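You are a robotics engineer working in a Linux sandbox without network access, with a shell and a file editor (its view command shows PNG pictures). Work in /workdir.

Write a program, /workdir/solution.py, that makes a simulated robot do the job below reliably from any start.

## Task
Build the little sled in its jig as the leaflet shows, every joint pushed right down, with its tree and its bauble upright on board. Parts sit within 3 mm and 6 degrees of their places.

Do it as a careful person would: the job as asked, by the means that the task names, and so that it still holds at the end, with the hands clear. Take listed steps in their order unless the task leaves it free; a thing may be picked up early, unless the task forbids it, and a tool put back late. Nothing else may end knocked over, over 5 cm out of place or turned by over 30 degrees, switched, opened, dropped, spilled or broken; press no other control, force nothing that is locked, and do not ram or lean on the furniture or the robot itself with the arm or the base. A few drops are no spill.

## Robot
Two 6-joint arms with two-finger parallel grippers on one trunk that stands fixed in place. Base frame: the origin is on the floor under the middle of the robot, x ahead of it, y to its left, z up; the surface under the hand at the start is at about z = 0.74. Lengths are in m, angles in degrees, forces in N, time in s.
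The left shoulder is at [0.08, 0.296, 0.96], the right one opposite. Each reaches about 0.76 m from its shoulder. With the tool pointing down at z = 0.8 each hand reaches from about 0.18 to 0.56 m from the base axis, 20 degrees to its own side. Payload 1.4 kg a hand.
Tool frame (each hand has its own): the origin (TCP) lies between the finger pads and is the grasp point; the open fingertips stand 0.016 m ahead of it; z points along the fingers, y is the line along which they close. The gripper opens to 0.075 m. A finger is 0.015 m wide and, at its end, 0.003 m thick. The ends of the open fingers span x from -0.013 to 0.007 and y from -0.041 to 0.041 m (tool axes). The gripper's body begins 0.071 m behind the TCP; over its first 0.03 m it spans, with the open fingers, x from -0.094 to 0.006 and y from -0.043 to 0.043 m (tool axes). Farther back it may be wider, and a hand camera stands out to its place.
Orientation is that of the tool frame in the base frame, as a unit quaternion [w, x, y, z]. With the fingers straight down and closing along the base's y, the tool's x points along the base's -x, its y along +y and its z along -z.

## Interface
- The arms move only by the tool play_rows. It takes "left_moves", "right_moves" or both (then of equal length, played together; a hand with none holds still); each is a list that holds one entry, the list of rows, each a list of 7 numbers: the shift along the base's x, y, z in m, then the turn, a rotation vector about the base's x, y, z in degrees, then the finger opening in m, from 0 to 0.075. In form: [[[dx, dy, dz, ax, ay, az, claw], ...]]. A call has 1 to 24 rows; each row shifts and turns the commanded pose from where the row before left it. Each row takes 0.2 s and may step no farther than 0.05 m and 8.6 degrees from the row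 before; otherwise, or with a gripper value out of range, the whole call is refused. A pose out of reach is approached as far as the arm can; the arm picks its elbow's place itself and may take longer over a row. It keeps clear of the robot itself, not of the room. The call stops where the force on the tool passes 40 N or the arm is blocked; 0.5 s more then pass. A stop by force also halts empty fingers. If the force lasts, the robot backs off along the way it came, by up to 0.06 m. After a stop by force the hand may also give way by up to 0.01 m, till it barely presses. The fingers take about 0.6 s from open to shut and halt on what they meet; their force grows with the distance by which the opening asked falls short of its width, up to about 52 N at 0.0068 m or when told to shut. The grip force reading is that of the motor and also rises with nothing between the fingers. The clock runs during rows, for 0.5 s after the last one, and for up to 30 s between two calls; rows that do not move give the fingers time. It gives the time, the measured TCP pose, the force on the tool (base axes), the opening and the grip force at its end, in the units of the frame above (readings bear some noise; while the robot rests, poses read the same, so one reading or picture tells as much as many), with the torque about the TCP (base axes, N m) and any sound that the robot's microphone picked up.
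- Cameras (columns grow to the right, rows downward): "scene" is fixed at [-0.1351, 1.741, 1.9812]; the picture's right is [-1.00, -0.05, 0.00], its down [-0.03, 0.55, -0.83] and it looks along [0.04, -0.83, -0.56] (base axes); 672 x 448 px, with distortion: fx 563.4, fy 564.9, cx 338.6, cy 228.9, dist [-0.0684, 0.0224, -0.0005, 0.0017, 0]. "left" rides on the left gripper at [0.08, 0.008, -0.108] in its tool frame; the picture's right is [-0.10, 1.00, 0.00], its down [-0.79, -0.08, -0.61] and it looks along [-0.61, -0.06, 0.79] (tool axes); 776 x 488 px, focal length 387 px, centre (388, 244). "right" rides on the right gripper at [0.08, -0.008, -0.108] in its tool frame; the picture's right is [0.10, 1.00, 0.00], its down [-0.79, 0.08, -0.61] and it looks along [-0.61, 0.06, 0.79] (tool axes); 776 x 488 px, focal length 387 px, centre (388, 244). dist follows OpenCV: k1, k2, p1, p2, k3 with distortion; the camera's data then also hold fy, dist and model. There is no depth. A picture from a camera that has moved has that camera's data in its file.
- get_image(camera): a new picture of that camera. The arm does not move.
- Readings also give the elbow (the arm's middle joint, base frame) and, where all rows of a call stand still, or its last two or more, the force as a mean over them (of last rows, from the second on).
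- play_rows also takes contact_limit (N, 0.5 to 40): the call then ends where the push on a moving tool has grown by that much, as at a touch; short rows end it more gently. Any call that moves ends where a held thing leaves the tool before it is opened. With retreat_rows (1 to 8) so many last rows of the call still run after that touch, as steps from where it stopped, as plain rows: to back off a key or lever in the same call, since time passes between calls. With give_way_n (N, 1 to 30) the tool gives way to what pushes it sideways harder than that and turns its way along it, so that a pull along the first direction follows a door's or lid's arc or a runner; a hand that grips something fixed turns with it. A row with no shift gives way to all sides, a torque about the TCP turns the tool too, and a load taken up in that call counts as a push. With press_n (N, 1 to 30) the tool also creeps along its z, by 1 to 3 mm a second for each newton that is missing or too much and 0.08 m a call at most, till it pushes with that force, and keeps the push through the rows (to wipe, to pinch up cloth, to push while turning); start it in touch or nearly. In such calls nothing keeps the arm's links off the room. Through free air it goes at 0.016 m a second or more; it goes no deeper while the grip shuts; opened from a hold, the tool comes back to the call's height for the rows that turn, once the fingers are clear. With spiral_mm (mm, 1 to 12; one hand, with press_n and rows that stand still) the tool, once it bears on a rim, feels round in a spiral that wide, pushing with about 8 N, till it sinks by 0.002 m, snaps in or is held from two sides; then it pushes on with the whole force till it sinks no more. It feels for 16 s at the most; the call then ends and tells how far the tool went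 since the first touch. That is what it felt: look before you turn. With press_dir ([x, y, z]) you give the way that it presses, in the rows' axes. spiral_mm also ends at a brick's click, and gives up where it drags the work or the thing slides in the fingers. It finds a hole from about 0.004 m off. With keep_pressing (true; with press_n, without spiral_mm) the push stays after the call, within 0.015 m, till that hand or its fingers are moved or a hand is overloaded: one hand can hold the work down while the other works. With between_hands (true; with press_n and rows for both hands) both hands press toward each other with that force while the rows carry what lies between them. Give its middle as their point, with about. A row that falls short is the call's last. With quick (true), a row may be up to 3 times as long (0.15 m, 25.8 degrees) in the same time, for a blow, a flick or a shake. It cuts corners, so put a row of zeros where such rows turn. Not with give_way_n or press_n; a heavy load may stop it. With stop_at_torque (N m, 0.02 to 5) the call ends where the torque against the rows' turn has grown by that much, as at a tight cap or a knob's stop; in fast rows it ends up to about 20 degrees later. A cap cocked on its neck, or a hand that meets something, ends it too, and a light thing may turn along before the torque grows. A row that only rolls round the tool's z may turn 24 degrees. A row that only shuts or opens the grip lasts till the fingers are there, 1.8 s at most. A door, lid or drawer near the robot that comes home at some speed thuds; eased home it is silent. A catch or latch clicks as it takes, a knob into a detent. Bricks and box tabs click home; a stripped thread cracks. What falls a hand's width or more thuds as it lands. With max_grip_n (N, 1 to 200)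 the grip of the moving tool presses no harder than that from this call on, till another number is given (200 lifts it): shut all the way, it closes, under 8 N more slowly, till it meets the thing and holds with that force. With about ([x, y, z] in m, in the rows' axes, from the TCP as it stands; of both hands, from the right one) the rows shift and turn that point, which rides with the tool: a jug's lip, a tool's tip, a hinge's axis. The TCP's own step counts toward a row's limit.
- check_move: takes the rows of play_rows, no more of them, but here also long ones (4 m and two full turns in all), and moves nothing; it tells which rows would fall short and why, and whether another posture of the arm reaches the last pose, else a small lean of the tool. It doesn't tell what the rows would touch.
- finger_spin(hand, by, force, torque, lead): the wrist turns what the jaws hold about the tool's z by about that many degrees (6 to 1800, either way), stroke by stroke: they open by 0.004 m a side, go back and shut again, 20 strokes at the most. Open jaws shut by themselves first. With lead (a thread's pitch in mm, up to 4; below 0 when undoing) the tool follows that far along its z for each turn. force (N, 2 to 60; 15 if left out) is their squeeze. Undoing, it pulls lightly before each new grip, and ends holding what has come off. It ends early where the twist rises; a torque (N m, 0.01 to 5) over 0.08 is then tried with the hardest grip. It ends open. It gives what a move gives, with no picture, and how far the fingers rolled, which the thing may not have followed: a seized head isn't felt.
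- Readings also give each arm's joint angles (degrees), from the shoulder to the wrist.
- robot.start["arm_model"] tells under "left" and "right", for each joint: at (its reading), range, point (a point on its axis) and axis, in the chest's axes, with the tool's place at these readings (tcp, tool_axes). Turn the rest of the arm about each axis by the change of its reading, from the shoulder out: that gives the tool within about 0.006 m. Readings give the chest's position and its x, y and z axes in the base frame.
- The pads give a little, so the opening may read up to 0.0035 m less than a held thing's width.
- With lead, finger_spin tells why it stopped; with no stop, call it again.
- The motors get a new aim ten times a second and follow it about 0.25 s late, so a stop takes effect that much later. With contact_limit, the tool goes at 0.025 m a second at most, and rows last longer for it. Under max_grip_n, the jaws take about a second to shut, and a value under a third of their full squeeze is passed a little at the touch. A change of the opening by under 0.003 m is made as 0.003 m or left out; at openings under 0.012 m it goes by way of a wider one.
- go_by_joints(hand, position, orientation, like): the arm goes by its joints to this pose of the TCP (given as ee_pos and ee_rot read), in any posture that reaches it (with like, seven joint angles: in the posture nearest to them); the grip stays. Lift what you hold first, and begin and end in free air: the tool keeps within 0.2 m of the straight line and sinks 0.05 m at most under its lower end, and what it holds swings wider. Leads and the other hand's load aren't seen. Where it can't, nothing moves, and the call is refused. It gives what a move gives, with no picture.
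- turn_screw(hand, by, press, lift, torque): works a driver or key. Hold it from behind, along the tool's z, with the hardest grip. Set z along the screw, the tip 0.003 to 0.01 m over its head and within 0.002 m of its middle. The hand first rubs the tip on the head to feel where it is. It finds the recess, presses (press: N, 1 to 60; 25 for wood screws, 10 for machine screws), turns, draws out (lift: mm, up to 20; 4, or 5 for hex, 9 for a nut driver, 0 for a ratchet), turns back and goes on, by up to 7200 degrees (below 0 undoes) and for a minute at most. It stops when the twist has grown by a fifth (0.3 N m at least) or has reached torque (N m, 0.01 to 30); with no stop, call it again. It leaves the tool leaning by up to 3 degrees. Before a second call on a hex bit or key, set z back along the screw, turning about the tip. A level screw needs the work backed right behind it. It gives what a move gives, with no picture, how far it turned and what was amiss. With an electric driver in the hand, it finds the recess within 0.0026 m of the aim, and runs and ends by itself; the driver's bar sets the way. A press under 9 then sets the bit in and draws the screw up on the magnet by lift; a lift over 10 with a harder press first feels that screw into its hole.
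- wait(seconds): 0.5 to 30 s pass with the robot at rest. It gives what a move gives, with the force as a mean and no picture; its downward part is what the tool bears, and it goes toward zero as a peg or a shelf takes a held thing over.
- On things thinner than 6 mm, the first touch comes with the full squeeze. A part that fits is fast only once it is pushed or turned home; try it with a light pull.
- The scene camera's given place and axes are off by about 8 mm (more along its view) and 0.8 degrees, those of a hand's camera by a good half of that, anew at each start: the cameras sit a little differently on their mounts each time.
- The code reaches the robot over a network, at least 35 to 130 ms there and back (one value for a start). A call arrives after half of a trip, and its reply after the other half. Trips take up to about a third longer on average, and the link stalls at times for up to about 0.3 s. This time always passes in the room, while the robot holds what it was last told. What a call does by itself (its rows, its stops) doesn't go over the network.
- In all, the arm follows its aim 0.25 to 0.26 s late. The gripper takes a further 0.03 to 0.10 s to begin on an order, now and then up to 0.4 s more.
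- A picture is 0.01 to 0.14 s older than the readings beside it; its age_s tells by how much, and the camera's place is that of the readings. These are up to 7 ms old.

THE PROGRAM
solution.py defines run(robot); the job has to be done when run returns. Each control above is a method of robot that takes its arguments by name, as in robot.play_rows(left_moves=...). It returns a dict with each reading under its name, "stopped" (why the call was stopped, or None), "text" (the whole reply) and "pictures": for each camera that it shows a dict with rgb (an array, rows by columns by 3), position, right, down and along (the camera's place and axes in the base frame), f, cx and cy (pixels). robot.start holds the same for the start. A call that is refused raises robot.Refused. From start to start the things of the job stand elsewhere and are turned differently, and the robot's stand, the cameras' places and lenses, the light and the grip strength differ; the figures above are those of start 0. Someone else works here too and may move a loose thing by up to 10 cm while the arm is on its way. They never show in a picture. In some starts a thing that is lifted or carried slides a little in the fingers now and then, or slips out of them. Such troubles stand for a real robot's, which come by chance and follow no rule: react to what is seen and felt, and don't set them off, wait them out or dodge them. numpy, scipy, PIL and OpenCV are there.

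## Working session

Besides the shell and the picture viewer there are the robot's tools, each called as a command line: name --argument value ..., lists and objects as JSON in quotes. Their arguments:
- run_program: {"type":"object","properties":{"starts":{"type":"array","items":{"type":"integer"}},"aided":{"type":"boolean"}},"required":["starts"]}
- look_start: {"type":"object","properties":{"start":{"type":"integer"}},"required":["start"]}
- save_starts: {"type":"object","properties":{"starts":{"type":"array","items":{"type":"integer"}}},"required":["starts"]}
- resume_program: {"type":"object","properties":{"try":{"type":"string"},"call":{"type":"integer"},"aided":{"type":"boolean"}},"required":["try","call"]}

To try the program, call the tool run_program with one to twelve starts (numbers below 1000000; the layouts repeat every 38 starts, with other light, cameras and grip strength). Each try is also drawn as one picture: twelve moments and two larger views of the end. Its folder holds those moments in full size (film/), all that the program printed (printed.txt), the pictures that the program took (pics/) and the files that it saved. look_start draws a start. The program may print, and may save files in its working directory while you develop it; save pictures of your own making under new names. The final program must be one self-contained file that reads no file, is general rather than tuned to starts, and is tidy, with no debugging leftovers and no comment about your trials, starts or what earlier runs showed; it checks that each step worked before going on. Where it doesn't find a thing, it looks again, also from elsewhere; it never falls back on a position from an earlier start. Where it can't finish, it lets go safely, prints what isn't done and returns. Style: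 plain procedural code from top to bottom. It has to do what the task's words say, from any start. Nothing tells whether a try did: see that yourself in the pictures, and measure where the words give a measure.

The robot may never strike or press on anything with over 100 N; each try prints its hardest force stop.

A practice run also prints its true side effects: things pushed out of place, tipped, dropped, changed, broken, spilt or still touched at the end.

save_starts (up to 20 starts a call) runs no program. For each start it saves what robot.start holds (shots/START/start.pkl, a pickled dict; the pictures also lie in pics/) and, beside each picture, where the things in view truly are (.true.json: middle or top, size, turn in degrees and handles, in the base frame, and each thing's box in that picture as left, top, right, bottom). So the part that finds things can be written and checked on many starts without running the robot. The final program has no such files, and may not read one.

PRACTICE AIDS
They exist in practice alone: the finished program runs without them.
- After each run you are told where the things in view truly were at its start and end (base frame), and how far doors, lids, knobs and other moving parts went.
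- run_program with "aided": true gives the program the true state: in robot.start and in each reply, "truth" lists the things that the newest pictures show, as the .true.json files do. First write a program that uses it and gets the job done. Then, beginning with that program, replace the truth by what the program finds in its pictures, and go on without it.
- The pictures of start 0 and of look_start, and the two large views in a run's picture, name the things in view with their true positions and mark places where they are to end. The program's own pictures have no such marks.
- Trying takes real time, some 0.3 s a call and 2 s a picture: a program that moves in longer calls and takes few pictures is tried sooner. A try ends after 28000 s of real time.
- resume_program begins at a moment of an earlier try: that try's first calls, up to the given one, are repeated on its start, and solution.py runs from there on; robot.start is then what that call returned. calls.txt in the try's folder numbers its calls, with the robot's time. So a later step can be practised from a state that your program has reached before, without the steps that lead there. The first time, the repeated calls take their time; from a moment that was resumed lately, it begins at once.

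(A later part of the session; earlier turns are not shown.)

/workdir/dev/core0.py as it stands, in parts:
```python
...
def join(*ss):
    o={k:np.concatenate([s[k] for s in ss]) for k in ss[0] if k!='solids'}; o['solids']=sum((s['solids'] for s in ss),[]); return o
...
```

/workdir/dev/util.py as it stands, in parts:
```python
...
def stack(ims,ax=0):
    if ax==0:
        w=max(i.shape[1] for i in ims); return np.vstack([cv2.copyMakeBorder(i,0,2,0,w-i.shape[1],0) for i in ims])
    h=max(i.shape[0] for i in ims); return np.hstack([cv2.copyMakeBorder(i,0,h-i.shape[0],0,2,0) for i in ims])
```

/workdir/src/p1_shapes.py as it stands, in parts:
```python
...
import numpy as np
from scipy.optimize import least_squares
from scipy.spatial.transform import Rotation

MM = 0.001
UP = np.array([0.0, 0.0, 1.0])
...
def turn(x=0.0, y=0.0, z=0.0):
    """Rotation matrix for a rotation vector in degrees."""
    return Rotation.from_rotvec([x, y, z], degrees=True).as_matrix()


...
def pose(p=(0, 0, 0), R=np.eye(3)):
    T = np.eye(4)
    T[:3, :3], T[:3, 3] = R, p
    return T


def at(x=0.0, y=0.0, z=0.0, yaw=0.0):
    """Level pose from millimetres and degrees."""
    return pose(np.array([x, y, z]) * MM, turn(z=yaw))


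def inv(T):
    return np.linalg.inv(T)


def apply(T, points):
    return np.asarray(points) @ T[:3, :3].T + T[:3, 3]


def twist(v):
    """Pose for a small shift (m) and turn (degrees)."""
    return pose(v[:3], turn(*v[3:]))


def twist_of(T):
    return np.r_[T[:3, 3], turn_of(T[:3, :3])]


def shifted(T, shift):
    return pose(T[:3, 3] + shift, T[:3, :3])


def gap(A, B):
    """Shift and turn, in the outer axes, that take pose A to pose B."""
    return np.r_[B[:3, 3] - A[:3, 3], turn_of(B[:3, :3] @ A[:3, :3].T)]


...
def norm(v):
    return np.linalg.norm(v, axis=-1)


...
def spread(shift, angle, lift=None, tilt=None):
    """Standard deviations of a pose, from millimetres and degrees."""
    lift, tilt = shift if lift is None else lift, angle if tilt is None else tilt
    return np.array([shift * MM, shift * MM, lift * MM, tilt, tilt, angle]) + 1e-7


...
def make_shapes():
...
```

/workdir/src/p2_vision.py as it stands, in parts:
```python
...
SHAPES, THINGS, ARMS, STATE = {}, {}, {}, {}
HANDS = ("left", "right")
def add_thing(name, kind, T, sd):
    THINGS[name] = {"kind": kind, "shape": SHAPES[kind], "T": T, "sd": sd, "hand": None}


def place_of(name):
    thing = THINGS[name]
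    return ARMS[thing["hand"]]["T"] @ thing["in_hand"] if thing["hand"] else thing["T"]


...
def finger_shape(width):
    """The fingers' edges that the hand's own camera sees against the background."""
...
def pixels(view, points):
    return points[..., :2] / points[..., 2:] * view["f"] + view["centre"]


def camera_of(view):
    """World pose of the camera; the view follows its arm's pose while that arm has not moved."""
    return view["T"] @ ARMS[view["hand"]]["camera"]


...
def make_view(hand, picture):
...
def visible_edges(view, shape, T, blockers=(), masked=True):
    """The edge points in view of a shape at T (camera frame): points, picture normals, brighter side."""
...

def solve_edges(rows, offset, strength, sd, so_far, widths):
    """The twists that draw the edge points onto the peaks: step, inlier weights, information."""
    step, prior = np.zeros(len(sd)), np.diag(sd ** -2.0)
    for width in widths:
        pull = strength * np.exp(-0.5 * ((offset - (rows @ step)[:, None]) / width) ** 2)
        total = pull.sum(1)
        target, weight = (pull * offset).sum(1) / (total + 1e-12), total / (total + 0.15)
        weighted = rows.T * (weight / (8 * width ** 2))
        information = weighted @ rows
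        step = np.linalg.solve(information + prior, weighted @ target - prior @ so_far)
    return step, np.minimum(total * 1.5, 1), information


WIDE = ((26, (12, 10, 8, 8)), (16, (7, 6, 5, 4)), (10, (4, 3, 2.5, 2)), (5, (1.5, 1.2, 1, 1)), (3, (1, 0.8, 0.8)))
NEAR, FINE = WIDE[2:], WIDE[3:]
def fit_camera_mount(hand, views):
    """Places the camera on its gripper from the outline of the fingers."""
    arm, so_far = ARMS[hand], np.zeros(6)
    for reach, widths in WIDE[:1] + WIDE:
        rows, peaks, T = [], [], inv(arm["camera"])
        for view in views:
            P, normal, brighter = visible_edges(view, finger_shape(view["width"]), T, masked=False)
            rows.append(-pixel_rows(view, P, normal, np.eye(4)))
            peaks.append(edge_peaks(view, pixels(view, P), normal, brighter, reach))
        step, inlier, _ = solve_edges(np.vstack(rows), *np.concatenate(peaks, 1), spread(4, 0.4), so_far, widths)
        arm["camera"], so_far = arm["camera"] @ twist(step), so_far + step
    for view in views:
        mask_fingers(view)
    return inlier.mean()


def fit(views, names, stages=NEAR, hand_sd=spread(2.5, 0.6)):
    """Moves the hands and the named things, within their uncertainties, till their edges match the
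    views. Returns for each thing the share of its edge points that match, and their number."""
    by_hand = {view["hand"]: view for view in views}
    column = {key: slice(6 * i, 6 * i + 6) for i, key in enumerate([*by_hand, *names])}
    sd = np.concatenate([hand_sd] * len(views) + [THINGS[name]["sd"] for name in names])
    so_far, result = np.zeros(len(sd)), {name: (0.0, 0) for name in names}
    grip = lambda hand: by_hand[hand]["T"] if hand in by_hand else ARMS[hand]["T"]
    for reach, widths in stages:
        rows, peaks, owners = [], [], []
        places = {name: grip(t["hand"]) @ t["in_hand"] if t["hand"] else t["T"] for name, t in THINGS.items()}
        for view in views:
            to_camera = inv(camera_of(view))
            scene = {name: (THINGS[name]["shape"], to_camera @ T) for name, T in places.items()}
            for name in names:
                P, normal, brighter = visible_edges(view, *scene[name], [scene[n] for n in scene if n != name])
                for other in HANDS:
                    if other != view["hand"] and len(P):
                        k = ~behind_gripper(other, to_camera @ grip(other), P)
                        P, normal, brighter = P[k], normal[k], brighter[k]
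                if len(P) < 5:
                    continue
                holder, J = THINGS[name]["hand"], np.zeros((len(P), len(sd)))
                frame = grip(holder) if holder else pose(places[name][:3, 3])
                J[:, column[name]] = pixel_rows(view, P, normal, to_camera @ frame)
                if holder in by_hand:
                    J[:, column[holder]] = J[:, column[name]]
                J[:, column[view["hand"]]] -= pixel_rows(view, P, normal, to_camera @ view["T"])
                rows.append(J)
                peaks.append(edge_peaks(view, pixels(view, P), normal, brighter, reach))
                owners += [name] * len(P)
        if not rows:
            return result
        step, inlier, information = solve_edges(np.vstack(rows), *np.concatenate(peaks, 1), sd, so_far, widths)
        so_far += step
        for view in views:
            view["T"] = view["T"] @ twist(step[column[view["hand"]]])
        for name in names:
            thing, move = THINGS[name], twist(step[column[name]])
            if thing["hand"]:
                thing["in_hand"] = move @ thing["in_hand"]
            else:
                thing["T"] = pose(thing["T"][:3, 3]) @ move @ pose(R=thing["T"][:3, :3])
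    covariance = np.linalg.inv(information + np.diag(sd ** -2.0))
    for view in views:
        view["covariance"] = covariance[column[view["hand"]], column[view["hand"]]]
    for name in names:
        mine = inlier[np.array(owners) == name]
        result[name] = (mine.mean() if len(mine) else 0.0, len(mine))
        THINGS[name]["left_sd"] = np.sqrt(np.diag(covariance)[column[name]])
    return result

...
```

View /workdir/start0/pics/000_left.png

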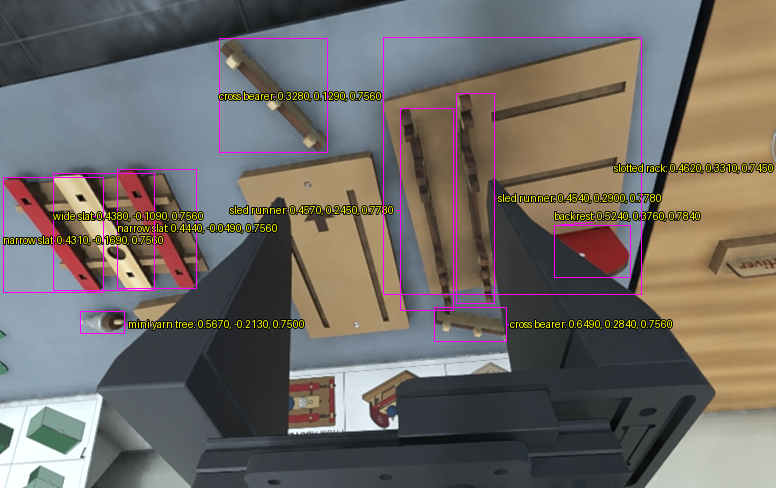

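View /workdir/start0/pics/000_scene.png

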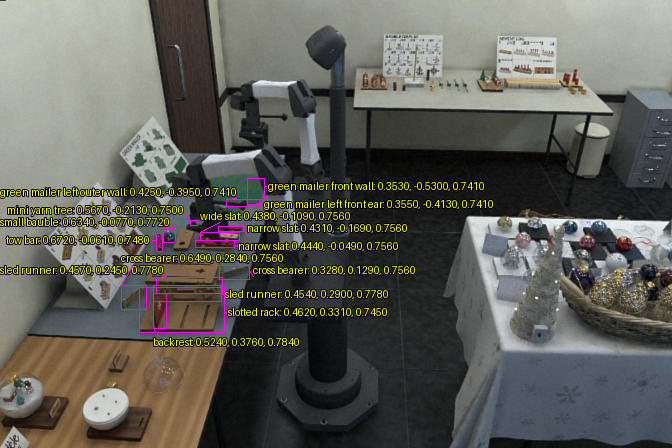

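```bash
cd /workdir && cat dev/t6.py && python3 -c "
import pickle,json
s=pickle.load(open('shots/0/start.pkl','rb'))
print({k:(v if k not in('pictures','text') else '...') for k,v in s.items()})
print(open('shots/0/pics/'+sorted(__import__('os').listdir('shots/0/pics'))[2]).read()[:100])
print(sorted(__import__('os').listdir('shots/0/pics')))
t=json.load(open('shots/0/pics/000_scene.true.json'))
print(json.dumps(t)[:4500])
"; ls pics runs/006_start11
```

```text
import pickle,sys
for f in('p1_shapes','p2_vision'): exec(open(f'/workdir/src/{f}.py').read())
out={h:[] for h in HANDS}
for s in range(38):
    st=pickle.load(open(f'/workdir/shots/{s}/start.pkl','rb'))
    for h in HANDS:
        p=st['pictures'][h]; R=np.array([p['right'],p['down'],p['along']]).T
        Tt=pose(st[h+'_ee_pos'],Rotation.from_quat(np.roll(st[h+'_ee_rot'],-1)).as_matrix()); C=inv(Tt)@pose(p['position'],Rotation.from_matrix(R).as_matrix())
        ARMS[h]=dict(camera=C,T=Tt,width=st[h+'_width'],joints=0,read=0); v=make_view(h,p); q=fit_camera_mount(h,[v])
        E=ARMS[h]['camera']@inv(C); out[h].append(np.r_[(ARMS[h]['camera'][:3,3]-C[:3,3])*1000,turn_of(E[:3,:3]),q,C[:3,3]*1000])
for h in HANDS: o=np.array(out[h]); print(h,'\n',o.mean(0).round(2),'\n',o.std(0).round(2),'\n',np.sort(o[:,6]).round(2)); print(o[:6,:7].round(2))
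{'stopped': None, 'text': '...', 'time_s': 0.0, 'left_ee_pos': [0.3197, 0.2319, 0.9864], 'left_ee_rot': [0.0, -0.001, 1.0, -0.001], 'left_contact_force': [-0.3, -0.5, -0.5], 'left_torque': [-0.02, 0.03, 0.01], 'left_width': 0.0749, 'left_finger_force': 0.0, 'left_joint angles': [12.6, 8.5, 0.0, 94.1, 77.4, 89.9, 12.7], 'left_elbow': [0.117, 0.2871, 1.221], 'right_ee_pos': [0.2851, -0.4304, 1.0111], 'right_ee_rot': [0.003, 0.0, 1.0, -0.005], 'right_contact_force': [0.8, -0.1, 0.2], 'right_torque': [-0.02, 0.02, 0.0], 'right_width': 0.0749, 'right_finger_force': 0.0, 'right_joint angles': [-25.7, 5.7, 0.0, 91.5, 82.3, 90.4, -25.6], 'right_elbow': [0.102, -0.3202, 1.2231], 'chest position': [-0.0, -0.0001, 0.96], 'chest axes': [[1.0, 0.0, 0.0], [0.0, 1.0, 0.0], [0.0, 0.0, 1.0]], 'pictures': '...', 'arm_model': {'left': {'at': [12.58, 8.47, 0.0, 94.07, 77.43, 89.95, 12.65], 'range': [[-148.0, 173.0], [-88.0, 118.0], [0.0, 0.0], [2.0, 175.0], [-88.0, 88.0], [2.0, 178.0], [-118.0, 118.0]], 'point': [[0.06, 0.3, -0.0409], [0.0795, 0.2956, 0.0], [0.0795, 0.2956, 0.0], [0.1175, 0.2871, 0.2611], [0.3636, 0.2322, 0.2665], [0.4022, 0.2236, 0.1925], [0.3637, 0.2322, 0.1572]], 'axis': [[0.0, 0.0, -1.0], [0.2178, 0.976, 0.0], [0.0, 0.0, 0.0], [0.2178, 0.976, 0.0], [0.2178, 0.976, 0.0], [0.976, -0.2178, 0.0005], [-0.0003, 0.001, 1.0]], 'slides': [False, False, False, False, False, False, False], 'tcp': [0.3197, 0.232, 0.0262], 'tool_axes': [[-1.0, -0.0013, -0.0003], [-0.0013, 1.0, -0.001], [0.0003, -0.001, -1.0]]}, 'right': {'at': [-25.65, 5.68, 0.0, 91.5, 82.29, 90.37, -25.62], 'range': [[-148.0, 173.0], [-88.0, 118.0], [0.0, 0.0], [2.0, 175.0], [-88.0, 88.0], [2.0, 178.0], [-118.0, 118.0]], 'point': [[0.06, -0.3, -0.0409], [0.078, -0.3086, 0.0], [0.078, -0.3086, 0.0], [0.1016, -0.3199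, 0.2627], [0.3275, -0.4284, 0.2916], [0.3637, -0.4458, 0.218], [0.3283, -0.4291, 0.1823]], 'axis': [[0.0, 0.0, 1.0], [0.4329, 0.9014, 0.0], [0.0, 0.0, 0.0], [0.4329, 0.9014, 0.0], [0.4329, 0.9014, 0.0], [-0.9014, 0.4329, -0.0093], [0.0056, -0.0099, -0.9999]], 'slides': [False, False, False, False, False, False, False], 'tcp': [0.285, -0.4304, 0.0511], 'tool_axes': [[-1.0, 0.0005, -0.0056], [0.0005, 1.0, -0.0099], [0.0056, -0.0099, -0.9999]]}}}
{"time_s": 0.0, "things": [{"name": "sled runner", "centre": [0.454, 0.29, 0.778], "size": [0.008, 0
['000_left.json', '000_left.png', '000_left.true.json', '000_right.json', '000_right.png', '000_right.true.json', '000_scene.json', '000_scene.png', '000_scene.true.json']
{"time_s": 0.0, "things": [{"name": "sled runner", "centre": [0.454, 0.29, 0.778], "size": [0.008, 0.23, 0.067], "yaw": -87.0, "tilt": 0, "foot_top_z": [0.744, 0.811], "box": [153, 285, 221, 301]}, {"name": "sled runner", "centre": [0.457, 0.245, 0.778], "size": [0.008, 0.23, 0.067], "yaw": -87.0, "tilt": 0, "foot_top_z": [0.744, 0.811], "box": [156, 277, 222, 293]}, {"name": "cross bearer", "centre": [0.328, 0.129, 0.756], "size": [0.11, 0.008, 0.032], "yaw": -152.0, "tilt": 0, "foot_top_z": [0.74, 0.772], "box": [219, 265, 249, 279]}, {"name": "cross bearer", "centre": [0.649, 0.284, 0.756], "size": [0.11, 0.008, 0.032], "yaw": 66.0, "tilt": 0, "foot_top_z": [0.74, 0.772], "box": [121, 285, 146, 309]}, {"name": "backrest", "centre": [0.524, 0.376, 0.784], "size": [0.11, 0.008, 0.08], "yaw": -87.0, "tilt": 0, "foot_top_z": [0.744, 0.824], "box": [153, 293, 166, 328]}, {"name": "narrow slat", "centre": [0.444, -0.049, 0.756], "size": [0.02, 0.155, 0.006], "yaw": -96.0, "tilt": 0, "foot_top_z": [0.753, 0.759], "box": [195, 240, 234, 247]}, {"name": "narrow slat",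 "centre": [0.431, -0.169, 0.756], "size": [0.02, 0.155, 0.006], "yaw": -96.0, "tilt": 0, "foot_top_z": [0.753, 0.759], "box": [218, 226, 243, 231]}, {"name": "wide slat", "centre": [0.438, -0.109, 0.756], "size": [0.032, 0.155, 0.006], "yaw": -96.0, "tilt": 0, "foot_top_z": [0.753, 0.759], "box": [200, 232, 239, 240]}, {"name": "tow bar", "centre": [0.672, -0.061, 0.748], "size": [0.116, 0.016, 0.016], "yaw": -69.0, "tilt": 0, "foot_top_z": [0.74, 0.756], "box": [156, 233, 162, 251]}, {"name": "small bauble", "centre": [0.634, -0.077, 0.772], "size": [0.045, 0.045, 0.064], "yaw": 40.0, "tilt": 0, "foot_top_z": [0.74, 0.804], "box": [163, 228, 175, 242]}, {"name": "mini yarn tree", "centre": [0.567, -0.213, 0.75], "size": [0.028, 0.028, 0.075], "yaw": 5.0, "tilt": 101, "foot_top_z": [0.727, 0.773], "box": [190, 220, 197, 225]}, {"name": "green mailer left front ear", "centre": [0.355, -0.413, 0.741], "handles": [[0.358, -0.402, 0.741]], "moves": "turns", "axis": [1.0, 0.0, 0.0], "pivot": [0.352, -0.43, 0.741], "now": -0.0, "shut_open": [90.0, 0.0], "box": [247, 199, 260, 204]}, {"name": "green mailer front wall", "centre": [0.353, -0.53, 0.741], "moves": "turns", "axis": [0.0, 1.0, 0.0], "pivot": [0.385, -0.53, 0.741], "now": -0.0, "shut_open": [90.0, 0.0], "box": [247, 178, 264, 199]}, {"name": "slotted rack", "centre": [0.462, 0.331, 0.745], "size": [0.211, 0.241, 0.011], "yaw": -87.0, "tilt": 0, "foot_top_z": [0.74, 0.751], "box": [139, 287, 224, 332]}, {"name": "green mailer left outer wall", "centre": [0.425, -0.395, 0.741], "moves": "turns", "axis": [1.0, 0.0, 0.0], "pivot": [0.425, -0.427, 0.741], "now": -0.0, "shut_open": [90.0, 0.0], "box": [226, 199, 247, 206]}, {"name": "green mailer left wall top", "centre": [0.425, -0.36, 0.741], "moves": "turns", "axis": [1.0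, 0.0, 0.0], "pivot": [0.425, -0.364, 0.741], "now": -0.0, "shut_open": [90.0, 0.0]}]}
pics:
m1.png
m2.png
m3.png

runs/006_start11:
calls.txt
film
film.png
log.pkl
pics
printed.txt
solution.py
```

```bash
cd /workdir && mkdir -p exp && cat > src/p3_arms.py <<'EOF'

# ---------------------------------------------------------------- the arms
# Joints: turn, shoulder, elbow, wrist pitch, wrist side, roll. An arm's readings miss the true grip
# by a "bias" that a Kalman filter learns from the pictures: a shift of the shoulder, a twist of the
# tool, joint offsets, sag under gravity and a passing error in each joint.

SHOULDERS = {"left": np.array([0.06, 0.3, 0.96]), "right": np.array([0.06, -0.3, 0.96])}
LINKS = np.array([(0, 0, 0), (0.02, 0, 0), (0, 0, 0.264), (0.245, 0, 0.06), (0.074, 0, 0), (0, 0, 0)])
JOINT_AXES = np.eye(3)[[2, 1, 1, 1, 2, 0]]
TOOL = pose((0.1663, 0, -0.044), turn(y=90))
LIMITS = np.array([(-140, 140), (-88, 118), (-62, 85), (-88, 88), (-88, 88), (-118, 118)])
SHIFT, TWIST, OFFSET, SAG, PASSING = slice(0, 3), slice(3, 9), slice(9, 15), slice(15, 21), slice(21, 27)
BIAS_SD = np.r_[[0.008] * 3, [0.005] * 3, [2.0] * 3, 1.5, [1.0] * 5, [0.3] * 6, [0.15] * 3, [0.3] * 3]


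def joint_frames(hand, q):
    frames = [pose(SHOULDERS[hand])]
    for link, R in zip(LINKS, Rotation.from_rotvec(JOINT_AXES * q[:, None], degrees=True).as_matrix()):
        frames.append(frames[-1] @ pose(link, R))
    return np.array(frames[1:] + [frames[-1] @ TOOL])


def joints_for(hand, T):
    """Joint angles for tool poses in the base frame, and how many degrees the tightest joint has left."""
    W = T @ inv(TOOL)
    x, y, z = np.moveaxis(W[..., :3, 3] - SHOULDERS[hand], -1, 0)
    yaw = np.arctan2(y, x)
    c, s = np.cos(yaw)[..., None], np.sin(yaw)[..., None]
    ahead, aside = c * W[..., 0, :3] + s * W[..., 1, :3], c * W[..., 1, :3] - s * W[..., 0, :3]
    pitch = np.arctan2(-W[..., 2, 0], ahead[..., 0])
    out, up = np.hypot(x, y) - LINKS[1, 0] - LINKS[4, 0] * np.cos(pitch), z + LINKS[4, 0] * np.sin(pitch)
    upper, fore = norm(LINKS[2:4])
    bend = np.arccos(((out ** 2 + up ** 2 - upper ** 2 - fore ** 2) / (2 * upper * fore)).clip(-1, 1))
    shoulder = np.arctan2(out, up) - np.arctan2(fore * np.sin(bend), upper + fore * np.cos(bend))
    elbow = bend - np.arctan2(LINKS[3, 0], LINKS[3, 2])
    q = np.degrees(np.stack([yaw, shoulder, elbow, pitch - shoulder - elbow, np.arcsin(aside[..., 0].clip(-1, 1)),
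                             np.arctan2(-aside[..., 2], aside[..., 1])], -1))
    return q, np.minimum(q - LIMITS[:, 0], LIMITS[:, 1] - q).min(-1)


def joint_errors(hand, q, bias):
    frames = joint_frames(hand, q)
    masses = ((2, 1.0, frames[2, :3, 3]), (3, 0.8, frames[3, :3, 3]), (6, 0.8, apply(frames[5], (0.06, 0, 0))))
    load = [sum(mass * np.cross(p - frames[i, :3, 3], -9.8 * UP) @ frames[i, :3, :3] @ JOINT_AXES[i]
                for last, mass, p in masses if i < last) for i in range(6)]
    return bias[OFFSET] + bias[SAG] * load + bias[PASSING]


def true_pose(hand, q, bias):
    T = joint_frames(hand, q + joint_errors(hand, q, bias))[-1]
    return STATE["base"] @ shifted(T, bias[SHIFT]) @ twist(bias[TWIST])


def rough_joints(hand, T):
    """Joints and their margin for world poses of the grip, with the joint errors of the present posture."""
    arm = ARMS[hand]
    q, margin = joints_for(hand, pose(-arm["bias"][SHIFT]) @ inv(STATE["base"]) @ T @ inv(twist(arm["bias"][TWIST])))
    q = q - joint_errors(hand, arm["joints"], arm["bias"])
    return q, np.minimum(margin, np.minimum(q - LIMITS[:, 0], LIMITS[:, 1] - q).min(-1))


def reading_for(hand, T):
    """What the arm reads when its grip is at the world pose T."""
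    arm, q = ARMS[hand], rough_joints(hand, T)[0]
    q += joint_errors(hand, arm["joints"], arm["bias"]) - joint_errors(hand, q, arm["bias"])
    return joint_frames(hand, q)[-1]


def bias_rows(hand, q):
    bias = ARMS[hand]["bias"]
    back = inv(true_pose(hand, q, bias))
    return np.array([twist_of(back @ true_pose(hand, q, bias + step)) / step.max() for step in np.diag(BIAS_SD) / 20]).T


def learn(view):
    """Takes the fitted pose of a view's hand into its arm's bias."""
    hand, arm = view["hand"], ARMS[view["hand"]]
    J = bias_rows(hand, view["joints"])
    prior = J @ arm["covariance"] @ J.T
    gain = arm["covariance"] @ J.T @ inv(prior)
    for _ in range(2):
        arm["bias"] = arm["bias"] + gain @ twist_of(inv(true_pose(hand, view["joints"], arm["bias"])) @ view["T"])
    arm["covariance"] = arm["covariance"] - gain @ (prior - view["covariance"]) @ gain.T
    arm["T"] = true_pose(hand, arm["joints"], arm["bias"])


def take_readings(reply):
    for hand, arm in ARMS.items():
        read = pose(reply[hand + "_ee_pos"], Rotation.from_quat(np.roll(reply[hand + "_ee_rot"], -1)).as_matrix())
        q = joints_for(hand, read)[0]
        kept = np.ones(len(BIAS_SD))
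        kept[PASSING] = np.exp(-(norm(q - arm.get("joints", q)) + 0.3) / 20)
        arm["bias"] = arm["bias"] * kept
        arm["covariance"] = arm["covariance"] * np.outer(kept, kept) + np.diag((1 - kept ** 2) * BIAS_SD ** 2)
        arm.update(read=read, joints=q, T=true_pose(hand, q, arm["bias"]), width=reply[hand + "_width"],
                   squeeze=reply[hand + "_finger_force"],
                   force=STATE["base"][:3, :3] @ reply[hand + "_contact_force"])


def set_up(robot):
    SHAPES.update(make_shapes())
    STATE.update(robot=robot, base=pose(-TABLE * UP))
    for hand in HANDS:
        ARMS[hand] = {"bias": np.zeros(len(BIAS_SD)), "covariance": np.diag(BIAS_SD ** 2), "claw": OPEN, "holds": None}
    take_readings(robot.start)
    for hand, arm in ARMS.items():
        picture = robot.start["pictures"][hand]
        axes = Rotation.from_matrix(np.array([picture[key] for key in ("right", "down", "along")]).T).as_matrix()
        arm.update(aim=arm["read"], camera=inv(arm["read"]) @ pose(picture["position"], axes))


def look(hand):
    arm = ARMS[hand]
    view = make_view(hand, STATE["robot"].get_image(camera=hand)["pictures"][hand])
    J = bias_rows(hand, arm["joints"])
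    view["prior"] = view["covariance"] = J @ arm["covariance"] @ J.T
    return view


# ---------------------------------------------------------------- moving

TABLE, OPEN = 0.74, 0.075


def play(hand, aims, claw=None, rest=0, stride=0.045, swing=8.0, **options):
    """Takes the commanded pose (base frame) through the aims. Returns why it was stopped, if it was."""
    arm, rows = ARMS[hand], []
    arm["claw"] = arm["claw"] if claw is None else claw
    for aim in aims:
        step = gap(arm["aim"], aim)
        count = int(max(norm(step[:3]) / stride, norm(step[3:]) / swing)) + 1
        rows += [[*step / count, arm["claw"]]] * count
        arm["aim"] = aim
    rows = np.array(rows + [[0] * 6 + [arm["claw"]]] * rest).tolist()
    for first in range(0, len(rows), 24):
        reply = STATE["robot"].play_rows(**{hand + "_moves": [rows[first:first + 24]]}, **options)
        take_readings(reply)
        STATE["reply"] = reply
        if reply["stopped"]:
            arm["aim"] = arm["read"]
            return reply["stopped"]
    return None


def glide(hand, T, **options):
    return play(hand, [reading_for(hand, T)], **options)


def swing_to(hand, T):
    start, end = joints_for(hand, ARMS[hand]["aim"])[0], joints_for(hand, reading_for(hand, T))[0]
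    count = int(abs(end - start).max() / 6) + 1
    return play(hand, [joint_frames(hand, q)[-1] for q in np.linspace(start, end, count + 1)[1:]])
EOF
python3 - <<'EOF'
import re
s=open('/workdir/src/p2_vision.py').read()
s=s.replace('''def solve_edges(rows, offset, strength, sd, so_far, widths):
    """The twists that draw the edge points onto the peaks: step, inlier weights, information."""
    step, prior = np.zeros(len(sd)), np.diag(sd ** -2.0)
''','''def solve_edges(rows, offset, strength, prior, so_far, widths):
    """The twists that draw the edge points onto the peaks: step, inlier weights, information."""
    step = np.zeros(len(prior))
''')
s=s.replace("*np.concatenate(peaks, 1), spread(4, 0.4), so_far, widths)","*np.concatenate(peaks, 1), prior, so_far, widths)")
s=s.replace("    arm, so_far = ARMS[hand], np.zeros(6)\n","    arm, so_far, prior = ARMS[hand], np.zeros(6), np.diag(spread(4, 0.4) ** -2)\n")
s=s.replace("def fit(views, names, stages=NEAR, hand_sd=spread(2.5, 0.6)):","def fit(views, names, stages=NEAR):")
s=s.replace('''    sd = np.concatenate([hand_sd] * len(views) + [THINGS[name]["sd"] for name in names])
    so_far, result = np.zeros(len(sd)),''','''    prior = block_diag(*[inv(view["prior"]) for view in views], *[np.diag(THINGS[name]["sd"] ** -2) for name in names])
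    so_far, result = np.zeros(len(prior)),''')
s=s.replace("np.zeros((len(P), len(sd)))","np.zeros((len(P), len(prior)))").replace("*np.concatenate(peaks, 1), sd, so_far, widths)","*np.concatenate(peaks, 1), prior, so_far, widths)")
s=s.replace("np.linalg.inv(information + np.diag(sd ** -2.0))","inv(information + prior)")
open('/workdir/src/p2_vision.py','w').write(s)
s=open('/workdir/src/p1_shapes.py').read()
s=s.replace("from scipy.optimize import least_squares\n","from scipy.linalg import block_diag\n")
open('/workdir/src/p1_shapes.py','w').write(s)
EOF
cat > dev/aid.py <<'EOF'

# ================= development aids (not in the final program)
import pickle, time
LOG = []
np.set_printoptions(suppress=True, linewidth=170)
def mm(v): v=np.array(v,float); return np.r_[v[:3]*1000, v[3:]].round(2)
class Rec:
    def __init__(s, r): s.r = r; s.start = r.start; s.Refused = r.Refused; s.n = 0; s.truth = {}; LOG.append(dict(call='start', r={k: v for k, v in r.start.items() if k != 'pictures'}))
    def __getattr__(s, name):
        f = getattr(s.r, name)
        def g(**kw):
            r = f(**kw); s.n += 1
            LOG.append(dict(call=name, kw=kw, n=s.n, r={k: v for k, v in r.items() if k != 'pictures'}))
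            if 'truth' in r: s.last_truth = r['truth']
            return r
        return g
def dump(): pickle.dump(LOG, open('log.pkl', 'wb'))
KIND = {'sled runner': ('runner', (-12.9, 0, 33.6)), 'cross bearer': ('bearer', (0, 0, 16)), 'backrest': ('backrest', (0, 0, 40)), 'narrow slat': ('narrow slat', (0, 0, 3)),
        'wide slat': ('wide slat', (0, 0, 3)), 'tow bar': ('tow bar', (0, 0, 0)), 'small bauble': ('bauble', (0, 0, 9.5)), 'mini yarn tree': ('tree', (0, 0, 37.5)), 'slotted rack': ('rack', (0, 0, 5.5))}
def truth_poses(truth):
    out = []
    for t in (truth['things'] if isinstance(truth, dict) else truth):
        if t['name'] in KIND:
            kind, c = KIND[t['name']]
            out.append((kind, pose(t['centre'], turn(z=t['yaw'] + 90)) @ at(*-np.array(c, float)), t))
    return out
def aided_world(robot):
    P = truth_poses(robot.start['truth'])
    back = [T for k, T, t in P if k == 'backrest'][0]
    J = back @ at(-52.9, -261, -4)
    STATE['base'] = inv(J)
    take_readings(robot.start)
    add_thing('jig', 'jig', np.eye(4), spread(0, 0))
    count = {}
    for k, T, t in P:
        count[k] = count.get(k, 0) + 1
        name = k + (' %d' % count[k] if k in ('runner', 'bearer', 'narrow slat') else '')
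        add_thing(name, k, STATE['base'] @ T, spread(3, 1, 0.5, 0.5))
def overlay(view, name=None, names=None, crop=None, zoom=1):
    im = np.ascontiguousarray(np.clip(view['rgb'][..., ::-1] * 1.25, 0, 255).astype('u1'))
    im = cv2.resize(im, None, fx=zoom, fy=zoom, interpolation=cv2.INTER_CUBIC)
    C = inv(camera_of(view))
    scene = {n: (t['shape'], C @ place_of(n)) for n, t in THINGS.items()}
    for n in (names or scene):
        P, _, _ = visible_edges(view, *scene[n], [scene[m] for m in scene if m != n])
        for u, v in (pixels(view, P) + .5) * zoom: im[int(v), int(u)] = (0, 255, 0) if not THINGS[n]['hand'] else (255, 255, 0)
    P, _, _ = visible_edges(view, finger_shape(view['width']), inv(ARMS[view['hand']]['camera']), masked=False)
    for u, v in (pixels(view, P) + .5) * zoom: im[int(v), int(u)] = (0, 255, 255)
    if crop: im = im[crop[1] * zoom:crop[3] * zoom, crop[0] * zoom:crop[2] * zoom]
    im = im[::-1, ::-1]
    if name: cv2.imwrite(name, im)
    return im
DOWN = np.diag([-1.0, 1, -1])
def tool(x, y, z, yaw=0, pitch=0, roll=0): return pose(np.array([x, y, z]) * MM, turn(z=yaw) @ turn(y=-pitch) @ turn(x=roll) @ DOWN)
def snap():
    LOG.append(dict(call='snap', arms={h: dict(a) for h, a in ARMS.items()}, base=STATE['base'], things={n: {k: v for k, v in t.items() if k != 'shape'} for n, t in THINGS.items()}))
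_look = look
def look(hand):
    snap(); v = _look(hand); LOG.append(dict(call='view', view={k: x for k, x in v.items() if k not in ('smooth', 'free')})); return v
EOF
cat > build.py <<'EOF'
import sys,glob
parts=sorted(glob.glob('/workdir/src/p*.py'))
s=''.join(open(p).read() if i==0 else '\n'+open(p).read() for i,p in enumerate(parts))
for extra in sys.argv[1:]: s+='\n'+open(extra).read()
open('/workdir/solution.py','w').write(s)
compile(s,'solution.py','exec'); print(len(s.splitlines()),'lines')
EOF
cat > exp/e1.py <<'EOF'
def run(robot):
    robot = Rec(robot)
    try: go(robot)
    finally: dump()
def go(robot):
    set_up(robot); aided_world(robot)
    h = 'left'; arm = ARMS[h]
    swing_to(h, tool(20, 0, 170, 0, 10))
    v = look(h); print('mount', fit_camera_mount(h, [v]))
    print(fit([v], ['jig'], WIDE[:1] + WIDE), mm(twist_of(inv(arm['T']) @ v['T']))); learn(v); overlay(v, 'o0.png')
    def see(tag):
        v = look(h); r = fit([v], ['jig'])['jig']; d = gap(arm['T'], v['T'])
        print(tag, 'read-aim', mm(gap(arm['aim'], arm['read'])), 'seen-pred', mm(d), 'q %.2f %d' % r, 'F', arm['force'].round(1)); learn(v); return v
    for k, T in enumerate([tool(0, 0, 110, 0, 15), tool(0, 40, 60, 0, 20), tool(0, 0, 70, -80, 0, 15), tool(0, 0, 70, 60, 10, -15), tool(30, -40, 60, 0, 35), tool(0, 0, 60, 0, 20)]):
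        swing_to(h, T); v = see('pose%d' % k); overlay(v, 'o%d.png' % (k + 1))
    for ax in (1, 0, 2):
        for s in (1, 1, 1, 1, -1, -1, -1, -1, -1):
            before = arm['read']
            play(h, [shifted(arm['aim'], np.eye(3)[ax] * s * MM)])
            print('   ax', ax, s, 'moved', mm(gap(before, arm['read'])), end=' ')
            if ax < 2: see('')
            else: print()
    print(STATE['reply']['text'])
EOF
python3 build.py dev/aid.py exp/e1.py && python3 - <<'EOF'
import pickle,time
exec(open('/workdir/solution.py').read())
st=pickle.load(open('/workdir/shots/0/start.pkl','rb'))
class R: start=st
t=time.time(); set_up(R); print(time.time()-t)
for h in HANDS: print(ARMS[h]['joints'].round(2), st[h+'_joint angles'], mm(gap(joint_frames(h,ARMS[h]['joints'])[-1],ARMS[h]['read'])))
t=time.time(); bias_rows('left',ARMS['left']['joints']); print(time.time()-t)
import collections
for s in range(38):
    st=pickle.load(open(f'/workdir/shots/{s}/start.pkl','rb')); print(st['chest position'],st['arm_model']['left']['point'][0],end=';') if s%6==0 else 0
EOF
```

```text
776 lines
0.15267109870910645
[-12.56   8.48   4.01  77.48  -0.11 -12.68] [12.6, 8.5, 0.0, 94.1, 77.4, 89.9, 12.7] [-0.  0. -0. -0. -0.  0.]
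[-25.65   5.68   1.5   82.27  -0.37 -25.65] [-25.7, 5.7, 0.0, 91.5, 82.3, 90.4, -25.6] [ 0.  0.  0. -0. -0. -0.]
0.009825706481933594
[-0.0, -0.0001, 0.96] [0.06, 0.3, -0.0409];[0.0, -0.0003, 0.96] [0.06, 0.3, -0.0409];[0.0001, 0.0002, 0.96] [0.06, 0.3, -0.0409];[-0.0001, -0.0001, 0.9601] [0.06, 0.3, -0.0409];[-0.0001, 0.0, 0.96] [0.06, 0.3, -0.0409];[0.0001, 0.0001, 0.96] [0.06, 0.3, -0.0409];[0.0002, -0.0002, 0.9601] [0.06, 0.3, -0.0409];
```

run_program --starts '[11]' --aided true

```text
start 11: the program ran to its end; ended at 42 s after 59 calls; force stops 0; side effects: none; picture: runs/008_start11/film.png
truly, at the start (base frame, m): sled runner middle [0.398, 0.359, 0.778], turned -90.0 degrees; sled runner middle [0.398, 0.314, 0.778], turned -90.0 degrees; cross bearer middle [0.252, 0.269, 0.756], turned -176.0 degrees; cross bearer middle [0.393, 0.441, 0.76], turned -90.0 degrees; backrest middle [0.473, 0.441, 0.784], turned -90.0 degrees; narrow slat middle [0.292, 0.014, 0.756], turned -90.0 degrees; narrow slat middle [0.293, -0.106, 0.756], turned -90.0 degrees; wide slat middle [0.293, -0.046, 0.756], turned -90.0 degrees; tow bar middle [0.238, 0.117, 0.748], turned 160.0 degrees; small bauble middle [0.511, 0.065, 0.772], turned -128.0 degrees; mini yarn tree middle [0.512, -0.115, 0.777], turned -104.0 degrees; slat rest middle [0.293, -0.046, 0.746], turned -90.0 degrees; slotted rack middle [0.408, 0.399, 0.745], turned -90.0 degrees; ornament rack middle [0.438, 0.005, 0.748], turned -111.0 degrees; green mailer left inner wall middle [0.325, -0.276, 0.741], turned to -0.0 degrees (shut 90.0, open 0.0); leaflet middle [0.678, 0.201, 0.873], turned -94.0 degrees
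truly, at the end (base frame, m): sled runner middle [0.398, 0.359, 0.778], turned -90.0 degrees; sled runner middle [0.398, 0.314, 0.778], turned -90.0 degrees; cross bearer middle [0.252, 0.269, 0.756], turned -176.0 degrees; cross bearer middle [0.393, 0.441, 0.76], turned -90.0 degrees; backrest middle [0.473, 0.441, 0.784], turned -90.0 degrees; narrow slat middle [0.292, 0.014, 0.756], turned -90.0 degrees; narrow slat middle [0.293, -0.106, 0.756], turned -90.0 degrees; wide slat middle [0.293, -0.046, 0.756], turned -90.0 degrees; tow bar middle [0.238, 0.117, 0.748], turned 160.0 degrees; small bauble middle [0.511, 0.065, 0.772], turned -128.0 degrees; mini yarn tree middle [0.512, -0.115, 0.777], turned -104.0 degrees; ornament rack middle [0.438, 0.005, 0.748], turned -111.0 degrees; slat rest middle [0.293, -0.046, 0.746], turned -90.0 degrees; slotted rack middle [0.408, 0.399, 0.745], turned -90.0 degrees; leaflet middle [0.678, 0.201, 0.873], turned -94.0 degrees; green mailer left inner wall middle [0.325, -0.276, 0.741], turned to -0.0 degrees (shut 90.0, open 0.0)
truly, parts that move: green mailer left inner wall turns from 90 (shut) to 0 (open) degrees: -0 at the start, -0 to -0 on the way, -0 at the end
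 0 1 moved [ 1.   -0.4   1.2  -0.02 -0.11  0.11]  read-aim [-0.3   0.8   1.5  -0.05 -0.39  0.08] seen-pred [-0.17 -0.04 -0.18  0.01  0.04 -0.07] q 1.00 474 F [-1.5  0.4  1.1]
   ax 0 1 moved [ 1.4 -0.7 -0.2  0.   0.   0. ]  read-aim [ 0.1   0.1   1.3  -0.05 -0.39  0.08] seen-pred [ 0.05  0.22  0.13  0.04 -0.01 -0.01] q 1.00 472 F [-0.7  0.2  0.3]
   ax 0 -1 moved [-0.4  -0.4  -0.3  -0.09 -0.   -0.13]  read-aim [ 0.7  -0.3   1.   -0.15 -0.39 -0.05] seen-pred [ 0.03  0.45 -0.01  0.06  0.01  0.09] q 1.00 474 F [ 1.  -0.8  0.4]
   ax 0 -1 moved [ 0.    0.   -0.1   0.11  0.    0.02]  read-aim [ 1.7  -0.3   0.9  -0.03 -0.39 -0.03] seen-pred [ 0.01 -0.07  0.05 -0.04  0.    0.01] q 1.00 474 F [-0.2  0.   0.8]
   ax 0 -1 moved [-2.9   0.2  -1.4   0.1   0.34  0.02]  read-aim [-0.2  -0.1  -0.5   0.07 -0.05 -0.02] seen-pred [ 0.05 -0.08 -0.16 -0.03  0.01 -0.02] q 1.00 481 F [ 1.1 -0.3  0.6]
   ax 0 -1 moved [-1.    0.8  -0.9  -0.12  0.24 -0.03]  read-aim [-0.2   0.7  -1.4  -0.05  0.19 -0.04] seen-pred [ 0.05 -0.15 -0.18  0.   -0.03 -0.01] q 1.00 490 F [ 0.   0.  -0.1]
   ax 0 -1 moved [-1.3 -0.3 -0.6  0.   0.   0. ]  read-aim [-0.5   0.4  -2.   -0.05  0.19 -0.04] seen-pred [-0.01  0.43 -0.02  0.08  0.01  0.03] q 1.00 493 F [ 1.1 -0.9 -0.3]
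   ax 2 1 moved [ 0.1 -0.1  0.5  0.   0.   0. ] 
   ax 2 1 moved [-0.2  -0.2   1.6   0.   -0.25  0.01] 
   ax 2 1 moved [-0.9   0.5   0.6  -0.    0.25 -0.01] 
   ax 2 1 moved [ 0.    0.1   0.7   0.11 -0.13  0.02] 
   ax 2 -1 moved [ 0.   0.  -0.2  0.   0.   0. ] 
   ax 2 -1 moved [ 0.3 -0.2 -0.1  0.   0.   0. ] 
   ax 2 -1 moved [ 0.1   0.    0.2  -0.11 -0.12 -0.02] 
   ax 2 -1 moved [ 0.6  -0.3  -0.1   0.   -0.11  0.  ] 
   ax 2 -1 moved [ 0.3 -0.1 -0.4  0.   0.   0. ] 
time_s: 41.8
left_ee_pos: [0.4201, 0.175, 0.8029]
left_ee_rot: [0.181, -0.026, 0.983, -0.014]
left_contact_force: [-0.3, -0.4, 0.6]
left_torque: [-0.01, 0.01, -0.01]
left_width: 0.0749
left_finger_force: 0.0
left_joint angles: [19.3, 26.2, 0.0, 115.1, 18.5, 95.7, 21.2]
left_elbow: [0.1889, 0.2548, 1.1969]
right_ee_pos: [0.2727, -0.0053, 0.9579]
right_ee_rot: [0.001, -0.002, 1.0, 0.0]
right_contact_force: [-0.3, 0.5, 0.4]
right_torque: [-0.01, 0.02, -0.02]
right_width: 0.0749
right_finger_force: 0.1
right_joint angles: [49.0, 26.7, 0.0, 76.5, 76.8, 90.1, 48.9]
right_elbow: [0.1509, -0.1952, 1.1959]
left joints allow a turn about the tool's z of: [140.0, -100.0]
chest position: [-0.0001, -0.0002, 0.9601]
chest axes: [[1.0, 0.0, 0.0], [0.0, 1.0, 0.0], [0.0, 0.0, 1.0]]
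```

```bash
cd /workdir && head -26 runs/008_start11/printed.txt | cut -c1-230; ls runs/008_start11; python3 -c "
import cv2,numpy as np
d='runs/008_start11/'
ims=[cv2.imread(d+'o%d.png'%i) for i in (1,3,4,5)]
cv2.imwrite('pics/a.png',np.vstack([np.hstack(ims[:2]),np.hstack(ims[2:])]))"
```

```text
mount 0.9709226324862251
{'jig': (np.float64(1.0), 434)} [ 1.22  2.05  0.14 -0.81  0.66  3.08]
pose0 read-aim [-0.17  1.23 -0.49  0.02  0.46  0.03] seen-pred [ 0.12  0.86 -1.01  0.24  0.14 -0.04] q 1.00 469 F [ 3.1 -1.1 -0.6]
pose1 read-aim [-0.5   0.32 -0.28  0.13  0.18  0.33] seen-pred [-0.6  -1.09 -0.31 -0.07 -0.   -0.34] q 1.00 490 F [ 1.5 -0.9  0. ]
pose2 read-aim [ 0.16  0.77 -0.73 -0.46 -0.06  0.24] seen-pred [2.44 1.86 0.65 0.38 0.94 0.16] q 0.99 626 F [-2.8  1.   1. ]
pose3 read-aim [-1.34 -0.69 -1.85  0.25  0.19 -0.18] seen-pred [ 0.03  0.98 -0.05  0.33  0.02 -0.17] q 1.00 593 F [-1.7  0.5 -0.1]
pose4 read-aim [-1.45 -0.44  0.92 -0.34  0.06  0.19] seen-pred [ 0.44  1.57 -0.53  0.1   0.01  0.1 ] q 1.00 427 F [-0.4  0.5  0.9]
pose5 read-aim [-2.4  -0.8  -2.4   0.09  0.19 -0.14] seen-pred [-0.01  0.09  0.19  0.09 -0.02  0.  ] q 1.00 495 F [-0.3  0.3  0.4]
   ax 1 1 moved [0.6  2.   0.2  0.09 0.   0.13]  read-aim [-1.8   0.2  -2.2   0.18  0.2  -0.  ] seen-pred [-0.21 -0.97 -0.14 -0.1   0.02 -0.12] q 1.00 497 F [-0.2  0.2 -1. ]
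   ax 1 1 moved [ 0.4   1.4   0.3  -0.13 -0.02  0.1 ]  read-aim [-1.4   0.6  -1.9   0.04  0.18  0.09] seen-pred [-0.13 -0.19 -0.24  0.06  0.02 -0.07] q 1.00 495 F [ 1.7 -1.4 -0.3]
   ax 1 1 moved [ 0.    0.   -0.3   0.11  0.02  0.02]  read-aim [-1.4  -0.4  -2.2   0.16  0.2   0.11] seen-pred [ 0.12 -0.14  0.21 -0.   -0.04 -0.02] q 1.00 495 F [-0.3 -1.7 -0.1]
   ax 1 1 moved [ 0.5   0.8  -0.1   0.02 -0.   -0.11]  read-aim [-0.9  -0.6  -2.3   0.18  0.2  -0.  ] seen-pred [-0.14  0.18  0.1   0.02  0.02  0.06] q 1.00 494 F [-0.2 -0.3 -0.2]
   ax 1 -1 moved [0. 0. 0. 0. 0. 0.]  read-aim [-0.9   0.4  -2.3   0.18  0.2  -0.  ] seen-pred [-0.05  0.01  0.04  0.    0.    0.02] q 1.00 494 F [1.3 0.2 0.1]
   ax 1 -1 moved [-0.6 -0.9  0.6  0.   0.   0. ]  read-aim [-1.5   0.5  -1.7   0.18  0.2  -0.  ] seen-pred [ 0.08  0.75 -0.33  0.11  0.01  0.06] q 1.00 495 F [ 1.   0.  -0.4]
   ax 1 -1 moved [-0.3  -0.7  -0.1  -0.12  0.11 -0.02]  read-aim [-1.8   0.8  -1.8   0.06  0.31 -0.02] seen-pred [ 0.41  0.51  0.06  0.07 -0.08  0.06] q 1.00 494 F [ 0.4  0.5 -0.5]
   ax 1 -1 moved [-0.2  -0.6  -0.1   0.   -0.11  0.  ]  read-aim [-2.    1.2  -1.9   0.07  0.2  -0.02] seen-pred [ 0.03  0.09  0.06 -0.02  0.02  0.02] q 1.00 495 F [-0.4  0.4  0.3]
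   ax 1 -1 moved [ 1.   -0.9   0.6   0.   -0.13  0.  ]  read-aim [-1.    1.3  -1.3   0.07  0.06 -0.02] seen-pred [0.07 0.22 0.15 0.   0.   0.01] q 1.00 491 F [-0.1  0.6 -0.6]
   ax 0 1 moved [0.  0.  0.1 0.  0.  0. ]  read-aim [-2.    1.3  -1.2   0.07  0.06 -0.02] seen-pred [ 0.    0.02 -0.03 -0.02  0.02 -0.01] q 1.00 491 F [-0.7  0.7 -0.9]
   ax 0 1 moved [ 2.7  -0.1   1.5  -0.1  -0.34 -0.02]  read-aim [-0.3   1.2   0.3  -0.04 -0.28 -0.03] seen-pred [-0.02 -0.58  0.26 -0.12  0.01 -0.01] q 1.00 479 F [-1.9  0.6  0.4]
   ax 0 1 moved [ 1.   -0.4   1.2  -0.02 -0.11  0.11]  read-aim [-0.3   0.8   1.5  -0.05 -0.39  0.08] seen-pred [-0.17 -0.04 -0.18  0.01  0.04 -0.07] q 1.00 474 F [-1.5  0.4  1.1]
   ax 0 1 moved [ 1.4 -0.7 -0.2  0.   0.   0. ]  read-aim [ 0.1   0.1   1.3  -0.05 -0.39  0.08] seen-pred [ 0.05  0.22  0.13  0.04 -0.01 -0.01] q 1.00 472 F [-0.7  0.2  0.3]
   ax 0 -1 moved [-0.4  -0.4  -0.3  -0.09 -0.   -0.13]  read-aim [ 0.7  -0.3   1.   -0.15 -0.39 -0.05] seen-pred [ 0.03  0.45 -0.01  0.06  0.01  0.09] q 1.00 474 F [ 1.  -0.8  0.4]
   ax 0 -1 moved [ 0.    0.   -0.1   0.11  0.    0.02]  read-aim [ 1.7  -0.3   0.9  -0.03 -0.39 -0.03] seen-pred [ 0.01 -0.07  0.05 -0.04  0.    0.01] q 1.00 474 F [-0.2  0.   0.8]
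   ax 0 -1 moved [-2.9   0.2  -1.4   0.1   0.34  0.02]  read-aim [-0.2  -0.1  -0.5   0.07 -0.05 -0.02] seen-pred [ 0.05 -0.08 -0.16 -0.03  0.01 -0.02] q 1.00 481 F [ 1.1 -0.3  0.6]
   ax 0 -1 moved [-1.    0.8  -0.9  -0.12  0.24 -0.03]  read-aim [-0.2   0.7  -1.4  -0.05  0.19 -0.04] seen-pred [ 0.05 -0.15 -0.18  0.   -0.03 -0.01] q 1.00 490 F [ 0.   0.  -0.1]
   ax 0 -1 moved [-1.3 -0.3 -0.6  0.   0.   0. ]  read-aim [-0.5   0.4  -2.   -0.05  0.19 -0.04] seen-pred [-0.01  0.43 -0.02  0.08  0.01  0.03] q 1.00 493 F [ 1.1 -0.9 -0.3]
calls.txt
film
film.png
log.pkl
o0.png
o1.png
o2.png
o3.png
o4.png
o5.png
o6.png
pics
printed.txt
solution.py
```

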